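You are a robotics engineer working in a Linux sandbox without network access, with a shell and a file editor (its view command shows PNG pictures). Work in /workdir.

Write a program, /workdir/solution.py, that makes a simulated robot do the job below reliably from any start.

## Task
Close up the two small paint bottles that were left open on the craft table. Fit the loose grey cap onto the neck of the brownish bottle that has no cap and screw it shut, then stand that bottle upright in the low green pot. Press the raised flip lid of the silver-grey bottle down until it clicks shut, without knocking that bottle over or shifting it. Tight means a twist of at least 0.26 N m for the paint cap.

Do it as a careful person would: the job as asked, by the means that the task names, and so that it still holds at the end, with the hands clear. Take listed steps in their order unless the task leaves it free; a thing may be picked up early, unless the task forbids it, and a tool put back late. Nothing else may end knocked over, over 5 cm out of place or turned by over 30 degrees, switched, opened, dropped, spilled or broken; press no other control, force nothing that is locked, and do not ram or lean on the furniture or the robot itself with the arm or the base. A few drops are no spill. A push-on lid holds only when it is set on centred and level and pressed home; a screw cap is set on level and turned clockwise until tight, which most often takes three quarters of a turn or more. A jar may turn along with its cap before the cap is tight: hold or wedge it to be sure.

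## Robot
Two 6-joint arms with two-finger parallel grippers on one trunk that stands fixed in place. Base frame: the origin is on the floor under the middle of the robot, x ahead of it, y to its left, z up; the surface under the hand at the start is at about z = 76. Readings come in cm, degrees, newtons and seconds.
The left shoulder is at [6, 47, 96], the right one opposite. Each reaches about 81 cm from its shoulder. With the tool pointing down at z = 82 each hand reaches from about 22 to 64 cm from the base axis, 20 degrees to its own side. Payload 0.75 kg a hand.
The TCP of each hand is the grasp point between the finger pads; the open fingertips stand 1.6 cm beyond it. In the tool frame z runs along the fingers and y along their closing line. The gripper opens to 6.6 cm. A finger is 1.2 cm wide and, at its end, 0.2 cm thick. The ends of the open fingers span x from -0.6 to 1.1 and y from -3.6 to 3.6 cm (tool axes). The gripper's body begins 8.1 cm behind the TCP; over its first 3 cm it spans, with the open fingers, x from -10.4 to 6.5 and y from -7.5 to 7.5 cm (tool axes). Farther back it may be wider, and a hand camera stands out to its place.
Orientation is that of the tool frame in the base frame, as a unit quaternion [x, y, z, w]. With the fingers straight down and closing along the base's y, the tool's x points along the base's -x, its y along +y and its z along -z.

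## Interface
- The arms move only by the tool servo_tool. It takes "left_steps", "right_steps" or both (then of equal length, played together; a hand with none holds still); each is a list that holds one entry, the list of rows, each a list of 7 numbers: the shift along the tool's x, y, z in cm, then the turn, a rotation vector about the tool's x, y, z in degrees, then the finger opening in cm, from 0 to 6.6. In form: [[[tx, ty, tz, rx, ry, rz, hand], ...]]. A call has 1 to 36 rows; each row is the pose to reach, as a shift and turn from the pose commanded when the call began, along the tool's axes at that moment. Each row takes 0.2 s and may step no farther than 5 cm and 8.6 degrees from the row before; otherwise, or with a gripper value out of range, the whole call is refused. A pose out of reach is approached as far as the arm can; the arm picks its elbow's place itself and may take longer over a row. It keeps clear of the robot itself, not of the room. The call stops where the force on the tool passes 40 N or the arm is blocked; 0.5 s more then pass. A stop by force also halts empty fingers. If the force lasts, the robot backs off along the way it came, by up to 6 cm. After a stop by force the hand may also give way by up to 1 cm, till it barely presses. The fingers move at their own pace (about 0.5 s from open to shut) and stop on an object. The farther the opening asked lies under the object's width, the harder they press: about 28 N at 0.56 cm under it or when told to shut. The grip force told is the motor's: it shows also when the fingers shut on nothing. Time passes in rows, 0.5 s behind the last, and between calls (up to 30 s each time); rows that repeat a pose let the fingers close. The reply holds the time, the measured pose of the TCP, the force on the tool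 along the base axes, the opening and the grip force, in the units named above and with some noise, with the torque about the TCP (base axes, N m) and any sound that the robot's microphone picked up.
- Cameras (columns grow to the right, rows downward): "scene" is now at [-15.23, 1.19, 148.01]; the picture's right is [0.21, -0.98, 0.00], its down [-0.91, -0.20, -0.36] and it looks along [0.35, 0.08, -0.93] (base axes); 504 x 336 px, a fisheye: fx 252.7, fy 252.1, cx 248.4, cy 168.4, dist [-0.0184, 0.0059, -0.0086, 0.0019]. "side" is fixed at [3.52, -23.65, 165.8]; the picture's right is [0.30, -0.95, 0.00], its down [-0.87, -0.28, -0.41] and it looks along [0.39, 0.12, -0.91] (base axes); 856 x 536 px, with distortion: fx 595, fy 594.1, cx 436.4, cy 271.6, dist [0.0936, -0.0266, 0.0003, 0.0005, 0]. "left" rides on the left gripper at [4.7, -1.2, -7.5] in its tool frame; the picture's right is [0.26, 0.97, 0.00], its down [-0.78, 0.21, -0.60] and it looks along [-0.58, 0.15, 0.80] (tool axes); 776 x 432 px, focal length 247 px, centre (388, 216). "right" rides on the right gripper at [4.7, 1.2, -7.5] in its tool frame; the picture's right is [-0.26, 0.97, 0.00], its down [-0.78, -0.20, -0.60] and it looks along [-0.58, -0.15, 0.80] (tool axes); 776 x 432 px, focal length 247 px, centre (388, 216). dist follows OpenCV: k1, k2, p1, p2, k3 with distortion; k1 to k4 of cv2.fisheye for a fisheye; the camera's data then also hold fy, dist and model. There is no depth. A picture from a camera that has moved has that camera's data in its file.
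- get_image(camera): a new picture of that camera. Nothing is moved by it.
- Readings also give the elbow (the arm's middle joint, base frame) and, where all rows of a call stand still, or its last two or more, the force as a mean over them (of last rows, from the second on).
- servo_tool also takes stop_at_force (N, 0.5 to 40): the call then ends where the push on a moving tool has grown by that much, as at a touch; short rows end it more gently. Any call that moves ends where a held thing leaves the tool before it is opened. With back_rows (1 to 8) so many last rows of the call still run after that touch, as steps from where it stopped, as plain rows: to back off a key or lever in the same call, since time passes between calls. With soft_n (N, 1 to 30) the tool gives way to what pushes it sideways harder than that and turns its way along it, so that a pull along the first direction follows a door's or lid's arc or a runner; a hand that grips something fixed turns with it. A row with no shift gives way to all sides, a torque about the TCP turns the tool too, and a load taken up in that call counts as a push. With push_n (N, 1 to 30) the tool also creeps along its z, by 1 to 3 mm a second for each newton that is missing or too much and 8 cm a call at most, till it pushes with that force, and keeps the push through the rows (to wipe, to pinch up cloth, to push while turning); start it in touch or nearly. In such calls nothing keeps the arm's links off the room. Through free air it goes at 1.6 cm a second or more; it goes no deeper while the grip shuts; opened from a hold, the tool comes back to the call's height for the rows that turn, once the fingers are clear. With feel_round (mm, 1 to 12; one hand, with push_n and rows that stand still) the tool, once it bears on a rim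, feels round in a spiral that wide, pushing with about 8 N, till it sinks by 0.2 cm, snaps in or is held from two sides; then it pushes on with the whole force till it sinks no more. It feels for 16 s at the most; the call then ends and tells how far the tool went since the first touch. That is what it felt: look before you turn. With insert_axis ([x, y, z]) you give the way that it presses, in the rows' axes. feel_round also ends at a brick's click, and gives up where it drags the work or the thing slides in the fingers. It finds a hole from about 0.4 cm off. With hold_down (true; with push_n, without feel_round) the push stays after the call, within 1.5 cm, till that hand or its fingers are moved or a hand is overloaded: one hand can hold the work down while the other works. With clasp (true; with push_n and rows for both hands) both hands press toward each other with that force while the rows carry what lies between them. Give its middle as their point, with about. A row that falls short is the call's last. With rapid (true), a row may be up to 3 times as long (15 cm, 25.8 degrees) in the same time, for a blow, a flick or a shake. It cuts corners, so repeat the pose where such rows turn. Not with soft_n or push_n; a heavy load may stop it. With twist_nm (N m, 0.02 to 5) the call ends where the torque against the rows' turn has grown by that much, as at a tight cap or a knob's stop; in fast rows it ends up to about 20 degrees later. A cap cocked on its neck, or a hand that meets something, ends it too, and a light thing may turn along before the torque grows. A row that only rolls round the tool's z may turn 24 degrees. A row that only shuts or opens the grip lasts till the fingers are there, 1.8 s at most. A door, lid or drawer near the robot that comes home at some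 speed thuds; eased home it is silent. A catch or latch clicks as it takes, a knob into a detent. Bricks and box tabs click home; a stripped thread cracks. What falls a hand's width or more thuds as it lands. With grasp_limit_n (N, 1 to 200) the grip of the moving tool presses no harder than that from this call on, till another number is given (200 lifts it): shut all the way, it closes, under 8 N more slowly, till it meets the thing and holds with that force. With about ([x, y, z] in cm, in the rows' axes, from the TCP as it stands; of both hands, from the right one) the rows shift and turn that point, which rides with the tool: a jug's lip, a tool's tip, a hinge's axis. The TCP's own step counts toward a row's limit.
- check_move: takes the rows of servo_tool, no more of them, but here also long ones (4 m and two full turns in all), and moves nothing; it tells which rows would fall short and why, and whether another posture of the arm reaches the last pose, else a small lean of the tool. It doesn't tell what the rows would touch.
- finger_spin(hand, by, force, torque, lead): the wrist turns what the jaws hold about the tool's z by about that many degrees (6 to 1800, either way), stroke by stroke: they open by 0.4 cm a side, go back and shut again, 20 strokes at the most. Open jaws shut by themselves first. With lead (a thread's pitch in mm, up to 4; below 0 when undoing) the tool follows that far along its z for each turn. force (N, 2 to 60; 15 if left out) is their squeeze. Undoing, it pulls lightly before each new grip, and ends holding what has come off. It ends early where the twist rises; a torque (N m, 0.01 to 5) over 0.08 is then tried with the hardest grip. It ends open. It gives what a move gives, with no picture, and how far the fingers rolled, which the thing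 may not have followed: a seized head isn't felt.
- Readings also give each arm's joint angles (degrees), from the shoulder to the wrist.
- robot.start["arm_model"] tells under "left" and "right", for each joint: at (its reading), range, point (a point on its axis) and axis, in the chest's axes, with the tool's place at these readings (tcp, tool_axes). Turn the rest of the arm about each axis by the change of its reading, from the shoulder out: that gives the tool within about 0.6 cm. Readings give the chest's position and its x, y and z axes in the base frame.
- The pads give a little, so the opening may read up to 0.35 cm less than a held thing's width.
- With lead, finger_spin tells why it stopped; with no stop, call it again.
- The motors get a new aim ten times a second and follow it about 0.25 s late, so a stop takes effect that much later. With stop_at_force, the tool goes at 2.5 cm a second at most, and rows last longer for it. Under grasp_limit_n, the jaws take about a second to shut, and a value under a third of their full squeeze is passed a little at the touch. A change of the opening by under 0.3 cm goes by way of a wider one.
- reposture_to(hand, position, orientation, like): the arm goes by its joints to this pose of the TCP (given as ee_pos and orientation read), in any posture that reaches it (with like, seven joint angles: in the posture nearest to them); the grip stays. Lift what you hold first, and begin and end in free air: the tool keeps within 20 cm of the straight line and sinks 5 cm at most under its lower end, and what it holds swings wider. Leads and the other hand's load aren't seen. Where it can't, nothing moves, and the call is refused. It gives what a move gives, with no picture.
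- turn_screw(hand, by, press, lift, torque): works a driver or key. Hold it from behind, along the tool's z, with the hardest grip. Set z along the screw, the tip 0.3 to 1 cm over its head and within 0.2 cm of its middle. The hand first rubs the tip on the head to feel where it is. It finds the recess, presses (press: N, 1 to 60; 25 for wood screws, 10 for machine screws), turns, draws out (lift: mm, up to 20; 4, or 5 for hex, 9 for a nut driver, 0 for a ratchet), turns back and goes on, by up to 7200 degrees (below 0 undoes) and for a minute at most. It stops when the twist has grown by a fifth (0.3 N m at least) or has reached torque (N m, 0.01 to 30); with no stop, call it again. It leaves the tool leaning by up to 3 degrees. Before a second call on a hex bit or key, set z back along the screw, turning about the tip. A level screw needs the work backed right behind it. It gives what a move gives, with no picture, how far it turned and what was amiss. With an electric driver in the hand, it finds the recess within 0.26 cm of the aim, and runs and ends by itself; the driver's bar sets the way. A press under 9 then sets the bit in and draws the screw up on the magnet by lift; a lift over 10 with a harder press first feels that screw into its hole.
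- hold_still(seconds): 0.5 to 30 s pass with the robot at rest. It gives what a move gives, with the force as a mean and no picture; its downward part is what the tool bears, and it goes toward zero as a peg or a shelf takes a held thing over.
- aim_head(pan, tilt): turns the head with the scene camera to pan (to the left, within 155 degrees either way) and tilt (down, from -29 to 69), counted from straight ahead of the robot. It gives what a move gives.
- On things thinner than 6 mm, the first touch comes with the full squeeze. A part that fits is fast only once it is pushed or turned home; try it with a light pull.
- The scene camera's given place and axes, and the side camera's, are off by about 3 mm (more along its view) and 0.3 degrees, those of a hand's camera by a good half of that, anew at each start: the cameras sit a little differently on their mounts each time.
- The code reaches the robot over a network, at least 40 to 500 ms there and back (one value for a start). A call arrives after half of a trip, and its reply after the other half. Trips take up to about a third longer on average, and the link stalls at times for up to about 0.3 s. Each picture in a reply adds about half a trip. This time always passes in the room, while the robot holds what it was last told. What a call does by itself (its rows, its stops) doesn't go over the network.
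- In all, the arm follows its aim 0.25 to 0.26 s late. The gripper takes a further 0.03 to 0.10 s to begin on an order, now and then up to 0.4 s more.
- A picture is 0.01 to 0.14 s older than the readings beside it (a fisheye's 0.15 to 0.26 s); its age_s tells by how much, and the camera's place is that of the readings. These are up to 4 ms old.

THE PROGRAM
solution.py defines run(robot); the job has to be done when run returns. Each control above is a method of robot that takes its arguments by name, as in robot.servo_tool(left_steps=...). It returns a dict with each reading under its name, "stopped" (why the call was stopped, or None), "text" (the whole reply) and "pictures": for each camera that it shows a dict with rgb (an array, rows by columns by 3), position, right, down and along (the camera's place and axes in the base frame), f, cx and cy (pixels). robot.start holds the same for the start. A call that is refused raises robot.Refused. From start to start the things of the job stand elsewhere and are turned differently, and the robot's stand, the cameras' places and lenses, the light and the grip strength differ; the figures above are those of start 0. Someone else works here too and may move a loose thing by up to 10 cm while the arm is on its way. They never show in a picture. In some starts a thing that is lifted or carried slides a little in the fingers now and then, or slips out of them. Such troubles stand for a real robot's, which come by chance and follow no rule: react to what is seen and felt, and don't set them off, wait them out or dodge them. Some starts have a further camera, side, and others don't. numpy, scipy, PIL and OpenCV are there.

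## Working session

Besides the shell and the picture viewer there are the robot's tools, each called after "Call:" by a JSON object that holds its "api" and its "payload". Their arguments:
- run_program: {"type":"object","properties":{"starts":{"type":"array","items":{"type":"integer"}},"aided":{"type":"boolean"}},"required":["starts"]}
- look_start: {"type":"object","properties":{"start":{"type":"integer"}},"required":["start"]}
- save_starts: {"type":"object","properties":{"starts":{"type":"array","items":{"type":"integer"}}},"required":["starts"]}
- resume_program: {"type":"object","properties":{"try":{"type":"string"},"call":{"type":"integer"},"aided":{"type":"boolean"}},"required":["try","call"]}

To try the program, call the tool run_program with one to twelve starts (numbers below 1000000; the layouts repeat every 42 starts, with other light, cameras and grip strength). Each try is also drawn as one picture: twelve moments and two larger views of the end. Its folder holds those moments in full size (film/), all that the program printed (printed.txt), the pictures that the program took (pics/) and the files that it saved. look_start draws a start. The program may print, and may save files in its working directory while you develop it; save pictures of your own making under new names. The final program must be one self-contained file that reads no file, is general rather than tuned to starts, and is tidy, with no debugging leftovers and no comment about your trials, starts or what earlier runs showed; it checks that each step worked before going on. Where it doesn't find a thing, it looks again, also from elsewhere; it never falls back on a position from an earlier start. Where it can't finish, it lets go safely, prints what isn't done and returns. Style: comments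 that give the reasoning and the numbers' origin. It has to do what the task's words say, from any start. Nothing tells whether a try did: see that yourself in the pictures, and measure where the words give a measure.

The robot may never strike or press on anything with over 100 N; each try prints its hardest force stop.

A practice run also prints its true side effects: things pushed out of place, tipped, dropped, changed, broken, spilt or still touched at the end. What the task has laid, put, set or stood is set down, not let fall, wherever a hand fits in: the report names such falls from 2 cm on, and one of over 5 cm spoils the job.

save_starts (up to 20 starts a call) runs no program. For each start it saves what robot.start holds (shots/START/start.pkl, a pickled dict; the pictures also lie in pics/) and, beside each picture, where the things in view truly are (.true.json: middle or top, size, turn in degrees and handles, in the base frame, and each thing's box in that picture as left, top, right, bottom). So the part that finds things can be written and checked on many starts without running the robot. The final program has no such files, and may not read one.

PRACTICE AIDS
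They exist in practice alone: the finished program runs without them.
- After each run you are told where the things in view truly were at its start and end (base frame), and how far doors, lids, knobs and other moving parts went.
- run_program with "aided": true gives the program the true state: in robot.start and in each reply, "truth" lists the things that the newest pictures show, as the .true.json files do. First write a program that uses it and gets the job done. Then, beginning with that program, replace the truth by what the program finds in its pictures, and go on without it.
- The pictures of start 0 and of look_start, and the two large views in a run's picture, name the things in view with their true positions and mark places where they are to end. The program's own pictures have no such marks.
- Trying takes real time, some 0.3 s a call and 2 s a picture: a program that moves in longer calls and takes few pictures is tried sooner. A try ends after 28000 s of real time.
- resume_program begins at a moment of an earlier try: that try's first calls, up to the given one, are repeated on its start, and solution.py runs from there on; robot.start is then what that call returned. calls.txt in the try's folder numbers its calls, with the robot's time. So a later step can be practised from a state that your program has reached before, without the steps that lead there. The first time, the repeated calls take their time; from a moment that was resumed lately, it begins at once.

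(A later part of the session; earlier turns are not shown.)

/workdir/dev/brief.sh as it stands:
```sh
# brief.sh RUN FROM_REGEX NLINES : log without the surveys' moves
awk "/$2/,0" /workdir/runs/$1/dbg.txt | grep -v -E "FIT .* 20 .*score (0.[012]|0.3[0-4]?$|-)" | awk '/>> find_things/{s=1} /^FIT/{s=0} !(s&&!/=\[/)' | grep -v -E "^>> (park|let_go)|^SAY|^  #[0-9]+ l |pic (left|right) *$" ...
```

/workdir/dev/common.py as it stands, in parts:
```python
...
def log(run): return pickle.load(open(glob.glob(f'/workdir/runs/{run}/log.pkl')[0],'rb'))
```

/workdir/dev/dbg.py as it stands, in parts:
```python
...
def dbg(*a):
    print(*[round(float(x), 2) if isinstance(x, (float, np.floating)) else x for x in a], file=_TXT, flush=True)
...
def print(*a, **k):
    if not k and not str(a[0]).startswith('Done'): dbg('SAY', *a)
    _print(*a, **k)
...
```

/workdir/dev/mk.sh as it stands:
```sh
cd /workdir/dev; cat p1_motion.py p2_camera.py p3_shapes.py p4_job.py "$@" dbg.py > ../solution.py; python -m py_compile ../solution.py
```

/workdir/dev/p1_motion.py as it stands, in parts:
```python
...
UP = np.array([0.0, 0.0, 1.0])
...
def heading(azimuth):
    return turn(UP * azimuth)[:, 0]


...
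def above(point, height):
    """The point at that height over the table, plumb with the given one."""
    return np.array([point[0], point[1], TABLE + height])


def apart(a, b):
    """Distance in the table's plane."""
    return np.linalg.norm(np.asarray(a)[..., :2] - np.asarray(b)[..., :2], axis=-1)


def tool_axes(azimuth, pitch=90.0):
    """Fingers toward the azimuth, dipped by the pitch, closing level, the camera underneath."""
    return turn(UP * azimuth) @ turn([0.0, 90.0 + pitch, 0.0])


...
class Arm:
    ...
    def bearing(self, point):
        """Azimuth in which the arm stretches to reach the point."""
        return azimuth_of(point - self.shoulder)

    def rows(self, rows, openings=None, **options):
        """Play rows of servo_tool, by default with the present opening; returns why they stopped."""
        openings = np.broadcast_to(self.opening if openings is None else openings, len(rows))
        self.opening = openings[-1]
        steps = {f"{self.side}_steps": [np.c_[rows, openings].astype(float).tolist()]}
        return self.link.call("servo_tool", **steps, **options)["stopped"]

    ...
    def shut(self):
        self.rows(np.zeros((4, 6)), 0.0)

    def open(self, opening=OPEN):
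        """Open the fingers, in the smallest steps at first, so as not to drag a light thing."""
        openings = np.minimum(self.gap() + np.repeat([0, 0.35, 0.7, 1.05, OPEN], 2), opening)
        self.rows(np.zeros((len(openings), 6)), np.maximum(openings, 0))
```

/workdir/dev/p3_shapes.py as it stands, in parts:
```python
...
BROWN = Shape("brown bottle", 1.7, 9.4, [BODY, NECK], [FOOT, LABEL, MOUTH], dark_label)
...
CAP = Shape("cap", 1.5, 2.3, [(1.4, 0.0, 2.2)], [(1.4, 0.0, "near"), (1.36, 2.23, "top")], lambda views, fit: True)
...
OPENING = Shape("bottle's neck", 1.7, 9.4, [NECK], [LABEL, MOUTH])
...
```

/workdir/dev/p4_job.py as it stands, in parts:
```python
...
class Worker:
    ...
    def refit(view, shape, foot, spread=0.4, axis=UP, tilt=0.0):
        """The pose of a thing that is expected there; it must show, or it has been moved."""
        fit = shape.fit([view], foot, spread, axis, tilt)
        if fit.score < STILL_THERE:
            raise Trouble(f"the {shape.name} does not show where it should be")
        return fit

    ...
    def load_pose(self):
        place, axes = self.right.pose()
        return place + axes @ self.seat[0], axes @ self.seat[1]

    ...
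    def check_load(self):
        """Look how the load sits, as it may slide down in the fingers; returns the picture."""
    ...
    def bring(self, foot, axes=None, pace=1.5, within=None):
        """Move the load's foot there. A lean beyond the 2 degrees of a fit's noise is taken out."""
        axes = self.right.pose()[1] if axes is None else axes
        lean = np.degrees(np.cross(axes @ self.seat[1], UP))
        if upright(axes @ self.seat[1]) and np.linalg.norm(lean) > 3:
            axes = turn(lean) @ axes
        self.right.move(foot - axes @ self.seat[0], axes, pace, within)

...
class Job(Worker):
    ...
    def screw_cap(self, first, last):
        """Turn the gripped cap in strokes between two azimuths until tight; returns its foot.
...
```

```bash
cd /workdir && sed 's/q6 [-0-9.]* //; s/Tz [-0-9.]* //; s/the right tool went since the first touch//; s/d): it sank.*ded po/SANK/' runs/029_start27/dbg.txt | grep -B2 -E "push_n" | grep -v -E "^AT|^--" | cut -c1-220 | head -75
```

```text
  #4 r p [35.42, -8.9, 87.5] F [0.4, 0.1, 0.8] g 2.65 23.7    cap=[[35.6,-9.0,86.2],131.0,1]
  #5 r p [35.58, -8.74, 87.5] F [5.5, 6.2, 11.6] g 2.65 23.6 {'push_n': 5}   brown=[[35.8,-9.1,80.7],-121.0,0] cap=[[35.8,-8.9,86.2],131.0,1]
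  #6 r p [35.38, -9.28, 86.51] F [1.6, 1.6, 3.7] g 2.65 24.3 {'push_n': 8, 'feel_round': 7} SANK {'': [-0.2, -0.53, -1.0]} brown=[[35.6,-9.2,80.7],-121.0,2] cap=[[35.6,-9.4,85.2],131.0,2]
  #15 r p [35.21, -8.94, 87.74] F [-4.4, -4.7, -1.3] g 2.65 23.9    cap=[[35.4,-9.1,86.4],131.0,1]
  #16 r p [35.55, -8.57, 87.52] F [4.5, 3.6, 8.3] g 2.65 24.2 {'push_n': 5}   brown=[[35.6,-9.1,80.7],-121.0,0] cap=[[35.8,-8.7,86.2],131.0,2]
  #17 r p [35.62, -8.07, 87.52] F [-5.2, -1.2, 12.6] g 2.65 23.8 {'push_n': 8, 'feel_round': 7}  {'': [0.1, 0.51, -0.01]} brown=[[35.4,-9.1,80.7],-122.0,0] cap=[[35.9,-8.1,86.2],131.0,2]
  #26 r p [35.17, -8.78, 87.55] F [-2.5, -3.6, -0.5] g 2.65 23.9    cap=[[35.4,-8.9,86.2],131.0,1]
  #27 r p [35.46, -8.49, 87.51] F [1.3, 1.0, 9.6] g 2.65 24.1 {'push_n': 5}   brown=[[35.6,-9.0,80.7],-121.0,0] cap=[[35.7,-8.6,86.2],131.0,1]
  #28 r p [35.21, -9.14, 86.49] F [1.8, 1.7, 3.2] g 2.65 24.0 {'push_n': 8, 'feel_round': 7} SANK {'': [-0.26, -0.64, -1.02]} brown=[[35.4,-9.1,80.7],-121.0,1] cap=[[35.4,-9.2,85.2],131.0,2]
  #37 r p [34.91, -8.86, 87.53] F [-1.4, -2.2, -1.0] g 2.65 23.8    cap=[[35.1,-9.0,86.2],131.0,1]
  #38 r p [35.14, -8.6, 87.5] F [3.0, 3.2, 8.8] g 2.65 23.5 {'push_n': 5}   brown=[[35.4,-9.0,80.7],-121.0,0] cap=[[35.4,-8.7,86.2],131.0,1]
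  #39 r p [34.87, -9.22, 86.51] F [1.8, 1.8, 2.4] g 2.65 23.9 {'push_n': 8, 'feel_round': 7} SANK {'': [-0.26, -0.63, -0.99]} brown=[[35.1,-9.1,80.7],-123.0,2] cap=[[35.1,-9.3,85.2],131.0,2]
  #48 r p [34.7, -8.74, 87.59] F [0.3, 1.9, 1.3] g 2.65 24.3    cap=[[35.0,-8.9,86.3],131.0,1]
  #49 r p [34.95, -8.45, 87.51] F [3.1, 3.9, 11.7] g 2.65 23.8 {'push_n': 5}   brown=[[35.1,-9.0,80.7],-123.0,0] cap=[[35.2,-8.6,86.2],131.0,2]
  #50 r p [34.71, -9.14, 86.52] F [1.7, 1.6, 3.0] g 2.65 23.2 {'push_n': 8, 'feel_round': 7} SANK {'': [-0.25, -0.66, -1.02]} brown=[[34.9,-9.1,80.7],-123.0,2] cap=[[34.9,-9.2,85.2],131.0,2]
  #59 r p [34.5, -8.75, 87.53] F [-1.7, -2.1, 1.8] g 2.65 24.1    cap=[[34.7,-8.9,86.2],131.0,1]
  #60 r p [34.79, -8.4, 87.51] F [-0.4, -1.0, 9.9] g 2.65 23.7 {'push_n': 5}   cap=[[35.0,-8.5,86.2],131.0,2]
  #61 r p [34.48, -9.09, 86.5] F [2.3, 2.5, 3.4] g 2.62 24.5 {'push_n': 8, 'feel_round': 7} SANK {'': [-0.3, -0.67, -1.03]} brown=[[34.7,-9.1,80.7],-123.0,1] cap=[[34.7,-9.2,85.2],131.0,1]
  #70 r p [34.38, -8.95, 87.49] F [5.2, 7.3, 3.0] g 2.62 23.5    cap=[[34.6,-9.1,86.2],131.0,1]
  #71 r p [34.62, -8.72, 87.46] F [4.3, 5.2, 12.2] g 2.62 23.2 {'push_n': 5}   brown=[[34.7,-8.9,80.7],-123.0,0] cap=[[34.9,-8.8,86.2],131.0,1]
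  #72 r p [34.46, -8.82, 86.42] F [1.8, 1.4, 3.6] g 2.65 23.9 {'push_n': 8, 'feel_round': 7} SANK {'': [-0.18, -0.08, -1.05]} cap=[[34.7,-8.9,85.2],130.0,0]
  #80 r p [34.4, -8.41, 87.44] F [5.5, 5.9, 8.5] g 2.65 23.5    brown=[[34.8,-8.9,80.7],-122.0,0] cap=[[34.6,-8.5,86.2],131.0,1]
  #81 r p [34.5, -8.23, 87.45] F [5.6, 5.4, 11.3] g 2.65 23.9 {'push_n': 5}   cap=[[34.7,-8.4,86.2],131.0,0]
  #82 r p [34.37, -8.9, 86.44] F [2.0, 1.4, 3.6] g 2.62 24.3 {'push_n': 8, 'feel_round': 7} SANK {'': [-0.17, -0.67, -1.01]} brown=[[34.6,-9.0,80.7],-124.0,1] cap=[[34.6,-9.0,85.2],131.0,1]
  #91 r p [33.86, -8.87, 87.49] F [-7.4, -9.6, -2.6] g 2.6 24.4    cap=[[34.1,-9.0,86.3],130.0,1]
  #92 r p [34.18, -8.46, 87.44] F [0.5, -0.8, 8.6] g 2.6 23.7 {'push_n': 5}   cap=[[34.4,-8.6,86.2],130.0,1]
  #93 r p [34.4, -8.54, 86.42] F [2.2, 0.1, 2.7] g 2.6 24.2 {'push_n': 8, 'feel_round': 7} SANK {'': [0.23, -0.09, -1.03]} brown=[[34.7,-8.7,80.7],-124.0,1] cap=[[34.7,-8.7,85.2],130.0,1]
  #101 r p [34.86, -8.43, 87.41] F [3.4, 5.4, 5.9] g 2.6 23.5    brown=[[34.8,-8.8,80.7],-124.0,0] cap=[[35.1,-8.6,86.2],130.0,1]
  #102 r p [35.05, -8.21, 87.43] F [4.9, 4.8, 11.5] g 2.6 24.5 {'push_n': 5}   cap=[[35.3,-8.3,86.2],130.0,1]
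  #103 r p [35.71, -9.36, 87.39] F [14.0, 15.6, 13.6] g 2.6 23.8 {'push_n': 8, 'feel_round': 7}  {'': [0.64, -1.14, -0.01]} brown=[[34.8,-8.8,80.7],-125.0,1] cap=[[35.9,-9.4,86.2],130.0,2]
  #112 r p [34.34, -8.9, 87.41] F [-5.2, -5.7, -0.6] g 2.6 23.9    cap=[[34.6,-9.0,86.2],130.0,1]
  #113 r p [34.64, -8.66, 86.38] F [0.6, 1.4, 9.1] g 2.6 24.4 {'push_n': 5}   brown=[[34.9,-8.8,80.7],-125.0,0] cap=[[34.9,-8.8,85.2],130.0,0]
  #122 r p [34.13, -8.7, 87.67] F [0.1, 0.0, 0.8] g 2.6 23.8    cap=[[34.4,-8.8,86.5],130.0,1]
  #123 r p [34.4, -8.31, 87.4] F [3.9, 4.2, 12.0] g 2.6 24.3 {'push_n': 5}   brown=[[34.8,-8.8,80.7],-124.0,0] cap=[[34.7,-8.4,86.2],130.0,1]
  #124 r p [34.76, -8.43, 86.39] F [0.5, 1.6, 3.7] g 2.62 24.1 {'push_n': 8, 'feel_round': 7} SANK {'': [0.34, -0.1, -1.01]} brown=[[35.1,-8.6,80.7],-124.0,1] cap=[[35.0,-8.5,85.2],130.0,1]
```

```bash
cd /workdir && cat > dev/b1.py <<'EOF'
def body(s):
    s.load = CAP; s.seat = np.array([0, 0, 2.0]), np.array([0, 0, -1.0])
    axes = tool_axes(s.left.bearing(s.at[BROWN]) + 40)
    res = []
    rng = np.random.default_rng(1)
    for k in range(20):
        s.bring(s.at[BROWN] + 11.4 * UP - 3.0 * axes[:, 0], axes, 2.0)
        s.at[BROWN] = s.refit(s.check_load(), OPENING, s.at[BROWN], [0.5, 0.5, 0.15]).foot
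        s.seat = s.seat[0] + (s.seat[1] - [0, 0, -1]) * 1.15, np.array([0, 0, -1.0])
        mouth = s.at[BROWN] + BROWN.height * UP
        off = heading(k * 45) * (0.3 if k >= 12 else 0) - 0.4 * heading(s.right.bearing(mouth))
        dbg('HOW', k, off)
        s.bring(mouth + off + 1.2 * UP, axes)
        s.bring(mouth + off + 0.5 * UP, axes, 0.5, 0.15)
        t = s.link.readings['t']
        s.right.rows(np.zeros((10, 6)), push_n=8, feel_round=6)
        cap = s.load_pose()[0]; dbg('AT', cap - mouth); res.append('%.2f/%.2f/%.0f' % (mouth[2] - cap[2], apart(cap, mouth), s.link.readings['t'] - t))
        s.right.rows(np.zeros((8, 6)), soft_n=1)
        s.bring(above(s.load_pose()[0], 10.9), pace=.3)
        s.left.open(4.2); s.left.shut()
    print(*res, sep=' | ')
EOF
python dev/res.py b1.py 026_start27:83 026_start35:79 026_start36:85 027_start38:156 >/dev/null
```

```text
(no output)
```

Call:
{"api": "resume_program", "payload": {"try": "026_start27", "call": 83, "aided": true}}

```text
start 27: the program ran to its end; ended at 451 s after 91 calls; force stops 0; side effects: paint taupe/cap is still touched; picture: runs/030_start27/film.png
truly, at the start (base frame, cm): stone taupe paint bottle middle [46.4, -14.0, 80.7], turned -121.0 degrees; water pot top [37.7, -46.3, 76.4], turned -28.0 degrees; silver bottle flip lid middle [48.2, -1.4, 87.2], turned to 70.0 degrees (shut 0.0, open 150.0); paint cap middle [47.0, -1.0, 84.9], turned 180.0 degrees; silver paint bottle middle [47.0, -1.0, 80.7], turned 180.0 degrees; stone taupe bottle flip lid middle [47.0, -27.0, 78.0], turned to -0.0 degrees (shut 0.0, open 150.0); paint cap middle [47.0, -27.0, 76.8], turned 180.0 degrees; water pot middle [37.7, -46.3, 79.2], turned -28.0 degrees; tea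 biscuit middle [67.5, 18.8, 79.2], turned 177.0 degrees; tea biscuit middle [68.2, 17.2, 79.0], turned 177.0 degrees; grape middle [69.1, 14.1, 78.5], turned 180.0 degrees; clay heart middle [64.4, -11.6, 77.4], turned 180.0 degrees; grape middle [70.4, 13.3, 79.9], turned 180.0 degrees; flat paintbrush middle [57.8, -19.7, 77.2], turned 0.0 degrees; grape middle [71.7, 11.6, 80.7], turned 180.0 degrees; grape middle [71.4, 14.9, 80.6], turned 180.0 degrees
truly, at the end (base frame, cm): stone taupe paint bottle middle [37.6, -12.9, 80.7], turned 166.0 degrees; water pot top [37.7, -46.3, 76.4], turned -28.0 degrees; silver bottle flip lid middle [48.2, -1.4, 87.2], turned to 70.0 degrees (shut 0.0, open 150.0); stone taupe bottle flip lid middle [39.5, -11.1, 89.3], turned to -0.0 degrees (shut 0.0, open 150.0); paint cap middle [39.5, -11.1, 88.2], turned 130.0 degrees; paint cap middle [47.0, -1.0, 84.9], turned 180.0 degrees; silver paint bottle middle [47.0, -1.0, 80.7], turned 180.0 degrees; flat paintbrush middle [57.8, -19.7, 77.2], turned 0.0 degrees; clay heart middle [64.4, -11.6, 77.4], turned 180.0 degrees; clay flower middle [69.9, -21.9, 78.9], turned 180.0 degrees; water pot middle [37.7, -46.3, 79.2], turned -28.0 degrees; raw sienna paint bottle middle [76.5, -12.8, 78.9], turned -4.0 degrees; paint cap middle [76.9, -8.6, 78.9], turned -4.0 degrees; raw sienna bottle flip lid middle [77.0, -7.5, 78.9], turned to 0.0 degrees (shut 0.0, open 150.0); grape middle [69.1, 14.1, 78.5], turned 180.0 degrees; grape middle [71.7, 11.6, 80.7], turned 180.0 degrees
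truly, parts that move: silver bottle flip lid turns from 0 (shut) to 150 (open) degrees: 70 at the start, 70 to 70 on the way, 70 at the end; stone taupe bottle flip lid turns from 0 (shut) to 150 (open) degrees: -0 at the start, -0 to -0 on the way, -0 at the end; raw sienna bottle flip lid turns from 0 (shut) to 150 (open) degrees: 0 at the start, 0 to 0 on the way, 0 at the end
^^^^^^^^^^^^^^^
  File "solution.py", line 700, in refit
    raise Trouble(f"the {shape.name} does not show where it should be")
<run_path>.Trouble: the bottle's neck does not show where it should be
```

Call:
{"api": "resume_program", "payload": {"try": "027_start38", "call": 156, "aided": true}}

```text
start 38: the program ran to its end; ended at 825 s after 171 calls; force stops 0; side effects: paint taupe is still touched; paint taupe/cap is still touched; paint taupe flip is still touched; picture: runs/031_start38/film.png
truly, at the start (base frame, cm): stone taupe paint bottle middle [46.2, -6.4, 80.7], turned 165.0 degrees; water pot top [41.1, -37.8, 76.4], turned 43.0 degrees; silver bottle flip lid middle [48.2, 3.6, 87.2], turned to 70.0 degrees (shut 0.0, open 150.0); paint cap middle [47.0, 4.0, 84.9], turned 180.0 degrees; silver paint bottle middle [47.0, 4.0, 80.7], turned -180.0 degrees; stone taupe bottle flip lid middle [47.0, -22.0, 78.0], turned to -0.0 degrees (shut 0.0, open 150.0); water pot middle [41.1, -37.8, 79.2], turned 43.0 degrees; paint cap middle [47.0, -22.0, 76.8], turned 180.0 degrees; flat paintbrush middle [57.9, -14.7, 77.2], turned 0.0 degrees; clay heart middle [64.4, -6.6, 77.4], turned 180.0 degrees; clay flower middle [69.9, -16.9, 78.9], turned -180.0 degrees; tea biscuit middle [68.1, 22.3, 79.0], turned 177.0 degrees; grape middle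 [70.4, 18.3, 79.9], turned -180.0 degrees; tea biscuit middle [67.4, 23.8, 79.2], turned 177.0 degrees; grape middle [71.7, 16.7, 80.7], turned -180.0 degrees; red paint dish middle [45.0, -58.0, 77.3], turned 180.0 degrees
truly, at the end (base frame, cm): stone taupe paint bottle middle [34.5, -6.7, 80.8], turned 92.0 degrees; water pot top [41.1, -37.8, 76.4], turned 43.0 degrees; silver bottle flip lid middle [48.2, 3.6, 87.2], turned to 70.0 degrees (shut 0.0, open 150.0); stone taupe bottle flip lid middle [38.7, -10.6, 89.4], turned to 0.8 degrees (shut 0.0, open 150.0); paint cap middle [38.7, -10.6, 88.3], turned 107.0 degrees; paint cap middle [47.0, 4.0, 84.9], turned 180.0 degrees; silver paint bottle middle [47.0, 4.0, 80.7], turned -180.0 degrees; flat paintbrush middle [57.9, -14.7, 77.2], turned 0.0 degrees; clay heart middle [64.4, -6.6, 77.4], turned 180.0 degrees; water pot middle [41.1, -37.8, 79.2], turned 43.0 degrees; clay flower middle [69.9, -16.9, 78.9], turned -180.0 degrees; raw sienna paint bottle middle [76.5, -7.8, 78.9], turned -4.0 degrees; paint cap middle [76.9, -3.6, 78.9], turned -4.0 degrees; raw sienna bottle flip lid middle [77.0, -2.4, 78.9], turned to 0.0 degrees (shut 0.0, open 150.0); paint cap middle [79.7, -6.3, 80.2], turned -37.0 degrees; snow white paint bottle middle [79.8, -10.4, 79.6], turned -37.0 degrees
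truly, parts that move: silver bottle flip lid turns from 0 (shut) to 150 (open) degrees: 70 at the start, 70 to 70 on the way, 70 at the end; stone taupe bottle flip lid turns from 0 (shut) to 150 (open) degrees: -0 at the start, -0 to 2.6 on the way, 0.8 at the end; ivory bottle flip lid turns from 0 (shut) to 150 (open) degrees: -0 at the start, -0 to -0 on the way, -0 at the end; raw sienna bottle flip lid turns from 0 (shut) to 150 (open) degrees: 0 at the start, 0 to 0 on the way, 0 at the end; snow white bottle flip lid turns from 0 (shut) to 150 (open) degrees: -0 at the start, -0 to -0 on the way, -0 at the end
^^^^^^^^^^^^^^^
  File "solution.py", line 700, in refit
    raise Trouble(f"the {shape.name} does not show where it should be")
<run_path>.Trouble: the bottle's neck does not show where it should be
```

```bash
cd /workdir && for r in 030_start27 031_start38; do sed 's/q6 [-0-9.]* //; s/Tz [-0-9.]* //; s/the right tool went since the first touch//; s/d): it sank.*ded po/SANK/; s/{.push_n[^}]*}//' runs/$r/dbg.txt | grep -A1 -E "''" | grep -v "^--" | paste - - | sed 's/ p \[[^]]*\]//; s/  */ /g' | cut -c1-220; done; sed 's/q6 [-0-9.]* //; s/Tz [-0-9.]* //' runs/030_start27/dbg.txt | grep -E "^  #(8[3-9]|9)" | cut -c1-200
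```

```text
 #7 r F [1.3, -0.3, 1.7] g 2.65 24.1 SANK {'': [0.28, 0.33, -0.98]} brown=[[35.9,-9.0,80.7],-121.0,2] cap=[[35.9,-8.8,85.3],130.0,10]	AT [ 0.19 0.41 -1.01]
 #20 r F [1.2, 0.9, 1.6] g 2.65 24.4 SANK {'': [0.03, 0.16, -1.11]} brown=[[36.1,-9.1,80.7],-120.0,0] cap=[[36.0,-9.0,85.2],130.0,9]	AT [ 0.08 0.15 -0.86]
 #29 r F [-6.3, -1.1, 13.7] g 2.65 24.2 {'': [-0.3, -0.35, 0.01]} brown=[[35.9,-9.3,80.7],-120.0,1] cap=[[35.8,-9.4,85.2],130.0,9]	AT [-0.27 -0.21 -0.88]
 #42 r F [9.1, 18.7, 13.7] g 2.6 23.7 {'': [0.24, -0.32, -0.37]} brown=[[36.8,-9.7,80.7],-126.0,0] cap=[[37.0,-10.8,86.2],133.0,2]	AT [ 0.1 -0.42 0.17]
 #53 r F [1.4, 0.9, 2.0] g 2.6 24.2 SANK {'': [0.23, 0.14, -1.06]} brown=[[36.7,-9.7,80.7],-125.0,1] cap=[[36.6,-9.6,85.2],130.0,1]	AT [ 0.26 0.19 -1.01]
 #63 r F [3.2, 2.3, 3.6] g 2.6 24.2 SANK {'': [-0.28, -0.25, -1.0]} brown=[[36.3,-10.0,80.7],-125.0,1] cap=[[36.3,-10.0,85.2],130.0,1]	AT [-0.24 -0.18 -0.93]
 #72 r F [4.0, 2.5, 3.8] g 2.62 24.1 SANK {'': [0.38, 0.17, -1.01]} brown=[[36.6,-9.8,80.7],-123.0,1] cap=[[36.6,-9.7,85.2],130.0,1]	AT [ 0.5 0.35 -0.94]
 #85 r F [-10.6, -5.1, 9.2] g 2.6 23.5 {'': [-0.31, -0.36, 0.04]} brown=[[36.5,-10.1,80.7],-122.0,2] cap=[[36.5,-10.2,85.2],131.0,2]	AT [-0.19 -0.22 -0.9 ]
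 #9 r F [2.2, 12.2, 11.4] g 2.67 29.8 {'': [-0.21, -0.4, 0.0]} brown=[[35.3,-9.1,80.8],163.0,5] cap=[[35.3,-9.5,85.3],102.0,5]	AT [-0.15 -0.44 -1.1 ]
 #20 r F [1.8, 0.5, 2.4] g 2.67 29.3 SANK {'': [0.28, 0.18, -0.99]} brown=[[35.2,-7.7,80.7],160.0,1] cap=[[35.1,-7.7,85.3],101.0,6]	AT [ 0.35 0.31 -0.99]
 #33 r F [9.2, 24.2, 12.7] g 2.65 29.0 {'': [-0.24, -0.33, -0.09]} brown=[[35.0,-7.9,80.7],160.0,1] cap=[[35.0,-8.0,85.2],102.0,6]	AT [-0.11 -0.22 -0.95]
 #42 r F [10.7, 21.5, 11.0] g 2.65 29.3 {'': [-0.09, -0.17, -0.03]} brown=[[35.2,-8.3,81.0],136.0,16] cap=[[35.4,-9.2,86.3],102.0,6]	AT [ 0.04 -0.19 0.29]
 #51 r F [6.7, 8.8, 5.6] g 2.65 28.9 SANK {'': [-0.27, -0.41, -1.25]} brown=[[34.5,-7.1,80.7],135.0,1] caplid=[3] cap=[[34.5,-7.1,85.2],110.0,1]	AT [-0.17 -0.15 -1.1 ]
 #60 r F [2.4, 2.7, 1.4] g 2.62 28.3 SANK {'': [-0.14, -0.31, -1.02]} brown=[[34.2,-7.2,80.7],135.0,0] cap=[[34.2,-7.3,85.3],109.0,4]	AT [-0.08 -0.2 -0.91]
 #71 r F [1.2, 1.0, 2.0] g 2.6 28.4 SANK {'': [0.52, 0.23, -0.64]} brown=[[34.6,-6.9,80.7],136.0,1] cap=[[34.6,-6.8,85.8],107.0,3]	AT [ 0.58 0.37 -0.35]
 #81 r F [-9.8, -26.6, 12.3] g 2.62 28.0 {'': [0.47, 0.04, -0.67]} brown=[[34.9,-6.8,80.7],136.0,2] cap=[[35.0,-6.8,85.4],108.0,3]	AT [ 0.54 0.08 -0.73]
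 #91 r F [6.2, 5.6, 4.5] g 2.62 27.8 SANK {'': [0.08, 0.06, -0.76]} brown=[[34.8,-6.7,80.7],136.0,1] cap=[[34.9,-6.7,85.7],109.0,3]	AT [ 0.16 0.16 -0.41]
 #101 r F [-8.0, -12.4, -3.2] g 2.62 28.0 SANK {'': [0.25, 0.0, -0.66]} brown=[[35.0,-6.7,80.7],136.0,2] cap=[[35.0,-6.6,85.9],107.0,3]	AT [ 0.29 0.1 -0.25]
 #114 r F [10.6, 22.5, 12.0] g 2.6 27.7 {'': [-0.14, -0.38, -0.59]} brown=[[34.8,-6.7,80.7],137.0,0] cap=[[34.8,-6.8,85.7],109.0,5]	AT [-0.09 -0.2 -0.53]
 #123 r F [-5.9, 1.2, 13.9] g 2.6 27.9 {'': [-0.01, -0.06, -0.12]} brown=[[34.8,-7.0,80.9],126.0,10] cap=[[35.3,-7.6,85.4],109.0,5]	AT [ 0.1 0.14 -0.65]
 #136 r F [9.2, 12.1, 6.3] g 2.6 28.1 SANK {'': [0.14, 0.18, -0.92]} brown=[[35.8,-8.3,80.8],91.0,4] cap=[[36.1,-8.4,85.4],106.0,3]	AT [-0.08 0.04 -0.8 ]
 #145 r F [1.5, 2.8, 3.5] g 2.6 28.1 SANK {'': [-0.02, 0.04, -0.87]} brown=[[35.6,-8.2,80.7],90.0,2] cap=[[35.7,-8.1,85.3],106.0,4]	AT [-0.09 -0.07 -0.79]
 #155 r F [7.3, 25.7, 12.6] g 2.65 28.6 {'': [-0.14, -0.21, -0.01]} brown=[[35.5,-8.2,80.7],90.0,2] caplid=[2] cap=[[35.6,-8.4,85.2],106.0,3]	AT [-0.06 -0.21 -0.92]
 #165 r F [2.8, 4.9, 4.1] g 2.6 27.2 SANK {'': [0.05, -0.11, -0.85]} brown=[[35.6,-8.7,81.0],84.0,17] cap=[[36.3,-9.7,85.4],106.0,2]	AT [ 0.33 -0.31 -0.58]
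  #9 r p [35.54, -8.61, 88.42] F [8.6, 10.6, -0.8] g 2.65 23.9    brown=[[35.9,-9.0,80.8],-121.0,2] cap=[[35.9,-8.8,87.2],130.0,9]
  #83 r p [36.04, -10.2, 87.51] F [-1.4, -1.7, -0.6] g 2.6 24.4    cap=[[36.3,-10.3,86.3],130.0,2]
  #84 r p [36.3, -10.13, 87.94] F [-1.1, -1.7, 0.4] g 2.6 24.4    cap=[[36.6,-10.3,86.7],130.0,2]
  #85 r p [36.24, -10.15, 86.41] F [-10.6, -5.1, 9.2] g 2.6 23.5 {'push_n': 8, 'feel_round': 6}  {'the right tool went since the first touch': [-0.31, -0.36, 0.04]} brown=[[36.5,-10.1,80.7],-122.0,2] 
  #86 r p [36.26, -10.15, 86.41] F [-8.3, -3.5, 10.0] g 2.6 23.8 {'soft_n': 1}   
  #87 r p [36.08, -10.6, 86.92] F [-8.8, -5.5, -4.8] g 2.6 24.0    brown=[[36.2,-10.3,80.8],-123.0,6] cap=[[36.3,-10.8,85.7],130.0,2]
  #88 l p [35.09, -8.77, 82.62] F [-1.9, 1.7, 3.0] g 4.18 0.1    brown=[[36.8,-10.5,80.9],-136.0,9] cap=[[36.6,-11.2,85.8],130.0,3]
  #89 l p [35.13, -8.75, 82.62] F [1.1, -0.2, 1.5] g 0.0 19.2    brown=[[37.1,-12.0,80.9],170.0,10] cap=[[36.8,-11.3,85.8],130.0,3]
  #90 r p [39.29, -10.92, 89.37] F [-8.4, -8.0, -2.7] g 2.6 24.1    brown=[[37.6,-12.9,80.7],166.0,0] cap=[[39.5,-11.1,88.2],130.0,1]
  #91 pic right 
```

```bash
cd /workdir && for r in 030_start27 031_start38; do sed 's/q6 [-0-9.]* //; s/Tz [-0-9.]* //; s/the right tool went since the first touch//; s/d): it sank.*ded po/SANK/' runs/$r/dbg.txt | head -16 | cut -c1-200; done; python - <<'EOF'
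import sys
sys.path.insert(0,'/workdir/dev')
from common import *
for run in ('030_start27',):
    k=0
    for name,kw,r in log(run)[1:]:
        if name!='note' and 'feel_round' in kw:
            k+=1
            if k in (1,3,4): print([l for l in r['text'].split('\n') if not l.startswith(('left','right_','chest','head','t:','truth'))][:6])
EOF
```

```text
START brown=[[35.7,-9.1,80.7],-121.0,0] lid=[[48.2,-1.4,87.2],70.0] caplid=[0] silver=[[47.0,-1.0,80.7],180.0,0] pot=[[37.7,-46.3,79.2],-28.0,0] cap=[[38.8,-9.9,88.6],131.0,1]
  #1 r p [38.2, -9.88, 89.32] F [10.0, 11.2, 0.9] g 2.65 24.5    cap=[[38.4,-10.0,88.0],131.0,0]
  #2 pic right 
FIT cap 1 [37.95 -9.96 87.26] d [ 0.11 -0.03  0.  ] lean [0.8  0.24] score 0.83
FIT bottle's neck 1 [35.16 -9.08 76.05] d [ 0.09 -0.26 -0.07] score 0.7
HOW 0 [-0.24 -0.32  0.  ]
  #3 r p [35.07, -9.44, 88.51] F [0.4, -0.7, -3.9] g 2.65 23.9    cap=[[35.3,-9.6,87.2],131.0,0]
  #4 r p [35.14, -9.36, 88.47] F [-8.3, -11.2, -4.3] g 2.65 23.7    cap=[[35.4,-9.5,87.2],131.0,0]
  #5 r p [35.1, -9.13, 88.15] F [0.0, -0.7, -0.2] g 2.65 24.2    cap=[[35.4,-9.3,86.9],131.0,1]
  #6 r p [35.01, -9.23, 88.0] F [0.0, 0.3, 1.0] g 2.65 24.1    cap=[[35.3,-9.4,86.7],131.0,0]
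  #7 r p [35.56, -8.63, 86.51] F [1.3, -0.3, 1.7] g 2.65 24.1 {'push_n': 8, 'feel_round': 6} SANK {'': [0.28, 0.33, -0.98]} brown=[[35.9,-9.0,80.7],-121.0,2] cap=[[35.9,-8.8,85.3],130.0,10]
AT [ 0.19  0.41 -1.01]
  #8 r p [35.58, -8.64, 86.52] F [1.3, 0.9, 1.7] g 2.65 24.0 {'soft_n': 1}   brown=[[36.0,-9.0,80.7],-121.0,2]
  #9 r p [35.54, -8.61, 88.42] F [8.6, 10.6, -0.8] g 2.65 23.9    brown=[[35.9,-9.0,80.8],-121.0,2] cap=[[35.9,-8.8,87.2],130.0,9]
  #10 l p [34.97, -8.79, 82.56] F [0.6, -0.8, -1.7] g 4.18 0.1    brown=[[36.0,-9.2,80.7],-121.0,0]
  #11 l p [34.94, -8.8, 82.56] F [0.6, -1.0, -0.8] g 3.32 23.6    brown=[[36.0,-9.1,80.7],-121.0,0]
START brown=[[35.5,-9.1,80.8],164.0,0] lid=[[48.2,3.6,87.2],70.0] caplid=[0] silver=[[47.0,4.0,80.7],-180.0,0] pot=[[41.1,-37.8,79.2],43.0,0] cap=[[38.5,-10.6,88.6],96.0,1]
  #1 r p [38.39, -10.11, 89.75] F [-5.6, -6.1, -1.7] g 2.71 31.6    cap=[[38.6,-10.5,88.7],96.0,1]
  #2 pic right 
FIT cap 1 [ 38.03 -10.51  87.79] d [ 0.11 -0.09  0.07] lean [0.23 0.03] score 0.79
FIT bottle's neck 1 [34.84 -9.02 76.04] d [-0.24  0.34 -0.19] score 0.72
HOW 0 [-0.24 -0.32  0.  ]
  #3 r p [35.0, -8.89, 88.38] F [4.8, 6.8, -0.9] g 2.69 30.1    cap=[[35.3,-9.4,87.3],101.0,2]
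  #4 r p [35.03, -8.77, 88.14] F [7.8, 8.2, 2.6] g 2.69 29.9    cap=[[35.3,-9.2,87.1],101.0,3]
  #5 r p [34.76, -8.9, 87.83] F [6.1, 6.3, -0.3] g 2.69 30.1    cap=[[35.1,-9.4,86.8],101.0,2]
  #6 r p [34.78, -8.93, 87.84] F [-3.2, -3.7, -2.5] g 2.69 30.0    
  #7 r p [35.07, -8.87, 88.1] F [-4.0, -4.6, 0.7] g 2.69 30.6    cap=[[35.4,-9.3,87.0],100.0,3]
  #8 r p [34.99, -8.85, 87.92] F [5.9, 7.9, 2.6] g 2.69 29.9    cap=[[35.3,-9.3,86.8],101.0,2]
  #9 r p [35.01, -9.12, 86.33] F [2.2, 12.2, 11.4] g 2.67 29.8 {'push_n': 8, 'feel_round': 6}  {'': [-0.21, -0.4, 0.0]} brown=[[35.3,-9.1,80.8],163.0,5] cap=[[35.3,-9.5,85.3],102.0,5]
AT [-0.15 -0.44 -1.1 ]
  #10 r p [35.02, -9.15, 86.33] F [1.9, 11.8, 10.9] g 2.67 29.3 {'soft_n': 1}   cap=[[35.3,-9.5,85.3],102.0,6]
  #11 r p [35.3, -10.28, 87.85] F [-4.3, -4.0, 1.6] g 2.67 29.8    brown=[[35.3,-9.1,80.9],161.0,11] cap=[[35.6,-10.8,86.9],101.0,2]
["right joints allow a turn about the tool's z of: [100.0, -250.0]", 'the right tool went since the first touch: [0.28, 0.33, -0.98]', 'stopped in row 10 (right hand): it sank and bears again, or is held from two sides; the commanded pose is now the measured one']
["right joints allow a turn about the tool's z of: [100.0, -240.0]", 'the right tool went since the first touch: [-0.3, -0.35, 0.01]']
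["right joints allow a turn about the tool's z of: [100.0, -240.0]", 'the right tool went since the first touch: [0.24, -0.32, -0.37]']
```

```bash
cd /workdir && head -3 runs/030_start27/calls.txt; sed -n 82,92p runs/030_start27/calls.txt; cat > dev/b2.py <<'EOF'
def body(s):
    facing = s.left.bearing(s.at[BROWN])
    print(s.screw_cap(facing + 50, facing - 48), s.turned)
EOF
python dev/res.py b2.py 026_start27:83 >/dev/null
```

```text
1 2.9 s servo_tool
2 6.3 s servo_tool
3 6.5 s get_image
82 182.5 s servo_tool
83 185.8 s servo_tool
84 187.4 s servo_tool
85 187.7 s get_image
86 190.0 s servo_tool
87 191.7 s servo_tool
88 193.3 s servo_tool
89 194.8 s servo_tool
90 211.9 s servo_tool
91 214.3 s servo_tool
92 217.4 s servo_tool
```

Call:
{"api": "resume_program", "payload": {"try": "030_start27", "call": 90, "aided": true}}

```text
start 27: the program ran to its end; ended at 393 s after 93 calls; force stops 0; side effects: paint taupe is still touched; picture: runs/032_start27/film.png
truly, at the start (base frame, cm): stone taupe paint bottle middle [46.4, -14.0, 80.7], turned -121.0 degrees; water pot top [37.7, -46.3, 76.4], turned -28.0 degrees; silver bottle flip lid middle [48.2, -1.4, 87.2], turned to 70.0 degrees (shut 0.0, open 150.0); paint cap middle [47.0, -1.0, 84.9], turned 180.0 degrees; silver paint bottle middle [47.0, -1.0, 80.7], turned 180.0 degrees; stone taupe bottle flip lid middle [47.0, -27.0, 78.0], turned to -0.0 degrees (shut 0.0, open 150.0); paint cap middle [47.0, -27.0, 76.8], turned 180.0 degrees; water pot middle [37.7, -46.3, 79.2], turned -28.0 degrees; tea biscuit middle [67.5, 18.8, 79.2], turned 177.0 degrees; tea biscuit middle [68.2, 17.2, 79.0], turned 177.0 degrees; grape middle [69.1, 14.1, 78.5], turned 180.0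 degrees; clay heart middle [64.4, -11.6, 77.4], turned 180.0 degrees; grape middle [70.4, 13.3, 79.9], turned 180.0 degrees; flat paintbrush middle [57.8, -19.7, 77.2], turned 0.0 degrees; grape middle [71.7, 11.6, 80.7], turned 180.0 degrees; grape middle [71.4, 14.9, 80.6], turned 180.0 degrees
truly, at the end (base frame, cm): stone taupe paint bottle middle [36.0, -8.8, 80.7], turned -124.0 degrees; water pot top [37.7, -46.3, 76.4], turned -28.0 degrees; silver bottle flip lid middle [48.2, -1.4, 87.2], turned to 70.0 degrees (shut 0.0, open 150.0); stone taupe bottle flip lid middle [36.0, -8.7, 86.1], turned to -0.0 degrees (shut 0.0, open 150.0); paint cap middle [36.0, -8.7, 84.9], turned 62.0 degrees; silver paint bottle middle [47.0, -1.0, 80.7], turned 180.0 degrees; paint cap middle [47.0, -1.0, 84.9], turned 180.0 degrees; flat paintbrush middle [57.8, -19.7, 77.2], turned 0.0 degrees; clay heart middle [64.4, -11.6, 77.4], turned 180.0 degrees; clay flower middle [69.9, -21.9, 78.9], turned 180.0 degrees; water pot middle [37.7, -46.3, 79.2], turned -28.0 degrees; grape middle [69.1, 14.1, 78.5], turned 180.0 degrees; grape middle [70.4, 13.3, 79.9], turned 180.0 degrees; raw sienna paint bottle middle [76.5, -12.8, 78.9], turned -4.0 degrees; paint cap middle [76.9, -8.6, 78.9], turned -4.0 degrees; grape middle [71.7, 11.6, 80.7], turned 180.0 degrees
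truly, parts that move: silver bottle flip lid turns from 0 (shut) to 150 (open) degrees: 70 at the start, 70 to 70 on the way, 70 at the end; stone taupe bottle flip lid turns from 0 (shut) to 150 (open) degrees: -0 at the start, -0 to 1.4 on the way, -0 at the end; raw sienna bottle flip lid turns from 0 (shut) to 150 (open) degrees: 0 at the start, 0 to 0 on the way, 0 at the end
[35.51 -8.66 84.2 ] 413.3234103662908
```

```bash
cd /workdir && sed 's/F \[[^]]*\] //' runs/032_start27/dbg.txt | grep -E "START|push_n|FIT" | cut -c1-220 | head -30
```

```text
START brown=[[35.9,-9.0,80.7],-121.0,2] lid=[[48.2,-1.4,87.2],70.0] caplid=[0] silver=[[47.0,-1.0,80.7],180.0,0] pot=[[37.7,-46.3,79.2],-28.0,0] cap=[[35.9,-8.8,85.3],130.0,10]
  #1 r p [35.96, -8.48, 86.48] q6 161.4 Tz 0.09 g 2.62 23.8 {'twist_nm': 0.2, 'push_n': 4}   brown=[[36.1,-8.9,80.8],-120.0,3] cap=[[36.2,-8.6,85.2],43.0,3]
FIT cap 1 [35.54 -8.65 84.53] d [-0.04 -0.13  0.13] score 0.59
FIT cap 1 [35.52 -8.64 84.55] d [-0.07 -0.03 -0.25] score 0.54
  #19 r p [36.12, -8.42, 86.67] q6 161.4 Tz 0.13 g 2.75 23.8 {'twist_nm': 0.2, 'push_n': 4}   brown=[[36.3,-8.8,80.8],-120.0,3] cap=[[36.3,-8.6,85.2],-1.0,3]
FIT cap 1 [35.57 -8.6  84.5 ] d [-0.17 -0.13 -0.09] score 0.59
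  #29 r p [36.25, -8.54, 86.55] q6 161.4 Tz 0.04 g 2.69 23.3 {'twist_nm': 0.2, 'push_n': 4}   brown=[[36.4,-8.7,80.7],-120.0,2] cap=[[36.5,-8.6,85.1],-100.0,2]
FIT cap 1 [35.58 -8.73 84.37] d [-0.29 -0.14 -0.1 ] score 0.66
FIT cap 1 [35.51 -8.7  84.43] d [-0.16  0.05 -0.16] score 0.54
  #43 r p [36.16, -8.49, 86.66] q6 161.2 Tz 0.11 g 2.67 24.2 {'twist_nm': 0.2, 'push_n': 4}   brown=[[36.3,-8.7,80.7],-120.0,2] cap=[[36.4,-8.6,85.0],-143.0,2]
FIT cap 1 [35.59 -8.7  84.35] d [-0.19 -0.16 -0.23] score 0.75
  #50 r p [36.33, -8.52, 86.61] q6 161.0 Tz 0.05 g 2.67 24.1 {'twist_nm': 0.2, 'push_n': 4}   brown=[[36.5,-8.6,80.7],-119.0,1] cap=[[36.6,-8.5,85.0],119.0,1]
FIT cap 1 [35.61 -8.77 84.26] d [-0.34 -0.21 -0.27] score 0.77
FIT cap 1 [35.57 -8.78 84.26] d [-0.13 -0.08 -0.49] score 0.67
  #69 r p [36.11, -8.63, 86.56] q6 160.0 Tz 0.28 g 2.67 24.4 {'twist_nm': 0.2, 'push_n': 4}   brown=[[36.3,-8.7,80.7],-120.0,1] cap=[[36.3,-8.7,84.9],76.0,1]
FIT cap 1 [35.59 -8.75 84.21] d [-0.14 -0.07 -0.27] score 0.72
FIT cap 1 [35.5  -8.89 84.21] d [-0.12 -0.08 -0.22] score 0.68
  #85 r p [35.8, -8.74, 86.42] q6 125.4 Tz -0.38 g 2.69 23.7 {'twist_nm': 0.2, 'push_n': 4} ): the torque grew by the amount asked; the commanded pose is now the me  brown=[[36.0,-8.8,80.7],-122.0,0] cap=[[36.0,-8.8,84.9
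  #86 r p [35.89, -8.66, 86.4] q6 125.7 Tz 0.38 g 2.69 24.2 {'push_n': 4}   brown=[[36.1,-8.8,80.7],-122.0,0] cap=[[36.1,-8.8,84.9],68.0,0]
  #87 r p [35.87, -8.65, 86.41] q6 128.7 Tz 0.41 g 2.69 24.1 {'push_n': 4}   cap=[[36.1,-8.8,84.9],66.0,0]
  #88 r p [35.86, -8.64, 86.41] q6 131.1 Tz 0.5 g 2.69 23.8 {'push_n': 4}   brown=[[36.1,-8.8,80.7],-123.0,0] cap=[[36.1,-8.8,84.9],63.0,0]
  #89 r p [35.85, -8.63, 86.41] q6 134.2 Tz 0.53 g 2.69 23.4 {'push_n': 4}   brown=[[36.1,-8.7,80.7],-124.0,0] cap=[[36.0,-8.7,84.9],62.0,0]
FIT cap 1 [35.51 -8.66 84.2 ] d [ 0.04  0.02 -0.14] score 0.73
```

```bash
cd /workdir && cat > dev/b1.py <<'EOF'
def body(s):
    s.load = CAP; s.seat = np.array([0, 0, 2.0]), np.array([0, 0, -1.0])
    axes = tool_axes(s.left.bearing(s.at[BROWN]) + 40)
    res = []
    try:
      for k in range(18):
        s.bring(s.at[BROWN] + 11.4 * UP - 3.0 * axes[:, 0], axes, 2.0)
        s.at[BROWN] = s.refit(s.check_load(), OPENING, s.at[BROWN], [0.5, 0.5, 0.15]).foot
        s.seat = s.seat[0] + (s.seat[1] - [0, 0, -1]) * 1.15, np.array([0, 0, -1.0])
        mouth = s.at[BROWN] + BROWN.height * UP
        off = heading(k * 45) * (0.3 if k >= 10 else 0) - 0.3 * heading(s.right.bearing(mouth))
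        dbg('HOW', k, off)
        s.bring(mouth + off + 1.6 * UP, axes)
        s.bring(mouth + off + 0.5 * UP, axes, 0.5, 0.2)
        out = []
        def rec():
            cap = s.load_pose()[0]; dbg('AT', cap - mouth); out.append('%.2f/%.2f' % (mouth[2] - cap[2], apart(cap, mouth))); return mouth[2] - cap[2]
        s.right.rows(np.zeros((15, 6)), push_n=4)
        if rec() < .55:
            s.right.rows(np.zeros((10, 6)), push_n=8, feel_round=6); rec()
        res.append('>'.join(out))
        s.right.rows([[0, 0, 0.1 * k, 0, 0, 0] for k in range(1, 8)], stop_at_force=0.5)
        s.bring(above(s.load_pose()[0], 11.2), pace=.3, within=.5)
        s.left.open(4.2); s.left.shut()
    finally: print(*res, sep=' | ')
EOF
python dev/res.py b1.py 026_start27:83 026_start35:79 026_start36:85 027_start38:156 >/dev/null
```

```text
(no output)
```

Call:
{"api": "resume_program", "payload": {"try": "026_start27", "call": 83, "aided": true}}

```text
start 27: the program ran to its end; ended at 746 s after 211 calls; force stops 0; side effects: paint taupe is still touched; paint taupe/cap is still touched; picture: runs/033_start27/film.png
truly, at the start (base frame, cm): stone taupe paint bottle middle [46.4, -14.0, 80.7], turned -121.0 degrees; water pot top [37.7, -46.3, 76.4], turned -28.0 degrees; silver bottle flip lid middle [48.2, -1.4, 87.2], turned to 70.0 degrees (shut 0.0, open 150.0); paint cap middle [47.0, -1.0, 84.9], turned 180.0 degrees; silver paint bottle middle [47.0, -1.0, 80.7], turned 180.0 degrees; stone taupe bottle flip lid middle [47.0, -27.0, 78.0], turned to -0.0 degrees (shut 0.0, open 150.0); paint cap middle [47.0, -27.0, 76.8], turned 180.0 degrees; water pot middle [37.7, -46.3, 79.2], turned -28.0 degrees; tea biscuit middle [67.5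, 18.8, 79.2], turned 177.0 degrees; tea biscuit middle [68.2, 17.2, 79.0], turned 177.0 degrees; grape middle [69.1, 14.1, 78.5], turned 180.0 degrees; clay heart middle [64.4, -11.6, 77.4], turned 180.0 degrees; grape middle [70.4, 13.3, 79.9], turned 180.0 degrees; flat paintbrush middle [57.8, -19.7, 77.2], turned 0.0 degrees; grape middle [71.7, 11.6, 80.7], turned 180.0 degrees; grape middle [71.4, 14.9, 80.6], turned 180.0 degrees
truly, at the end (base frame, cm): stone taupe paint bottle middle [34.5, -8.5, 80.7], turned -117.0 degrees; water pot top [37.7, -46.3, 76.4], turned -28.0 degrees; silver bottle flip lid middle [48.2, -1.4, 87.2], turned to 70.0 degrees (shut 0.0, open 150.0); stone taupe bottle flip lid middle [34.5, -9.0, 89.3], turned to -0.0 degrees (shut 0.0, open 150.0); paint cap middle [34.6, -9.0, 88.2], turned 131.0 degrees; silver paint bottle middle [47.0, -1.0, 80.7], turned 180.0 degrees; paint cap middle [47.0, -1.0, 84.9], turned 180.0 degrees; flat paintbrush middle [57.8, -19.7, 77.2], turned 0.0 degrees; clay heart middle [64.4, -11.6, 77.4], turned 180.0 degrees; water pot middle [37.7, -46.3, 79.2], turned -28.0 degrees; clay flower middle [69.9, -21.9, 78.9], turned 180.0 degrees; grape middle [69.1, 14.1, 78.5], turned 180.0 degrees; raw sienna paint bottle middle [76.5, -12.8, 78.9], turned -4.0 degrees; grape middle [70.4, 13.3, 79.9], turned 180.0 degrees; paint cap middle [76.9, -8.6, 78.9], turned -4.0 degrees; raw sienna bottle flip lid middle [77.0, -7.5, 78.9], turned to 0.0 degrees (shut 0.0, open 150.0)
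truly, parts that move: silver bottle flip lid turns from 0 (shut) to 150 (open) degrees: 70 at the start, 70 to 70 on the way, 70 at the end; stone taupe bottle flip lid turns from 0 (shut) to 150 (open) degrees: -0 at the start, -0 to -0 on the way, -0 at the end; raw sienna bottle flip lid turns from 0 (shut) to 150 (open) degrees: 0 at the start, 0 to 0 on the way, 0 at the end
-0.01/0.24>1.01/0.28 | -0.07/0.33>0.90/0.33 | -0.08/0.29>0.96/0.21 | 0.77/0.21 | -0.18/0.20>0.91/0.12 | -0.27/0.33>0.68/0.21 | -0.18/0.15>0.92/0.27 | -0.13/0.07>0.84/0.36 | 0.85/0.18 | 0.97/0.19 | -0.11/0.48>0.85/0.17 | 0.01/0.41>-0.03/0.37 | 0.11/0.26>0.95/0.11 | 0.99/0.08 | -0.19/0.17>0.77/0.01 | -0.23/0.35>-0.20/0.63 | -0.16/0.53>-0.14/0.75 | -0.09/0.35>-0.10/0.37
```

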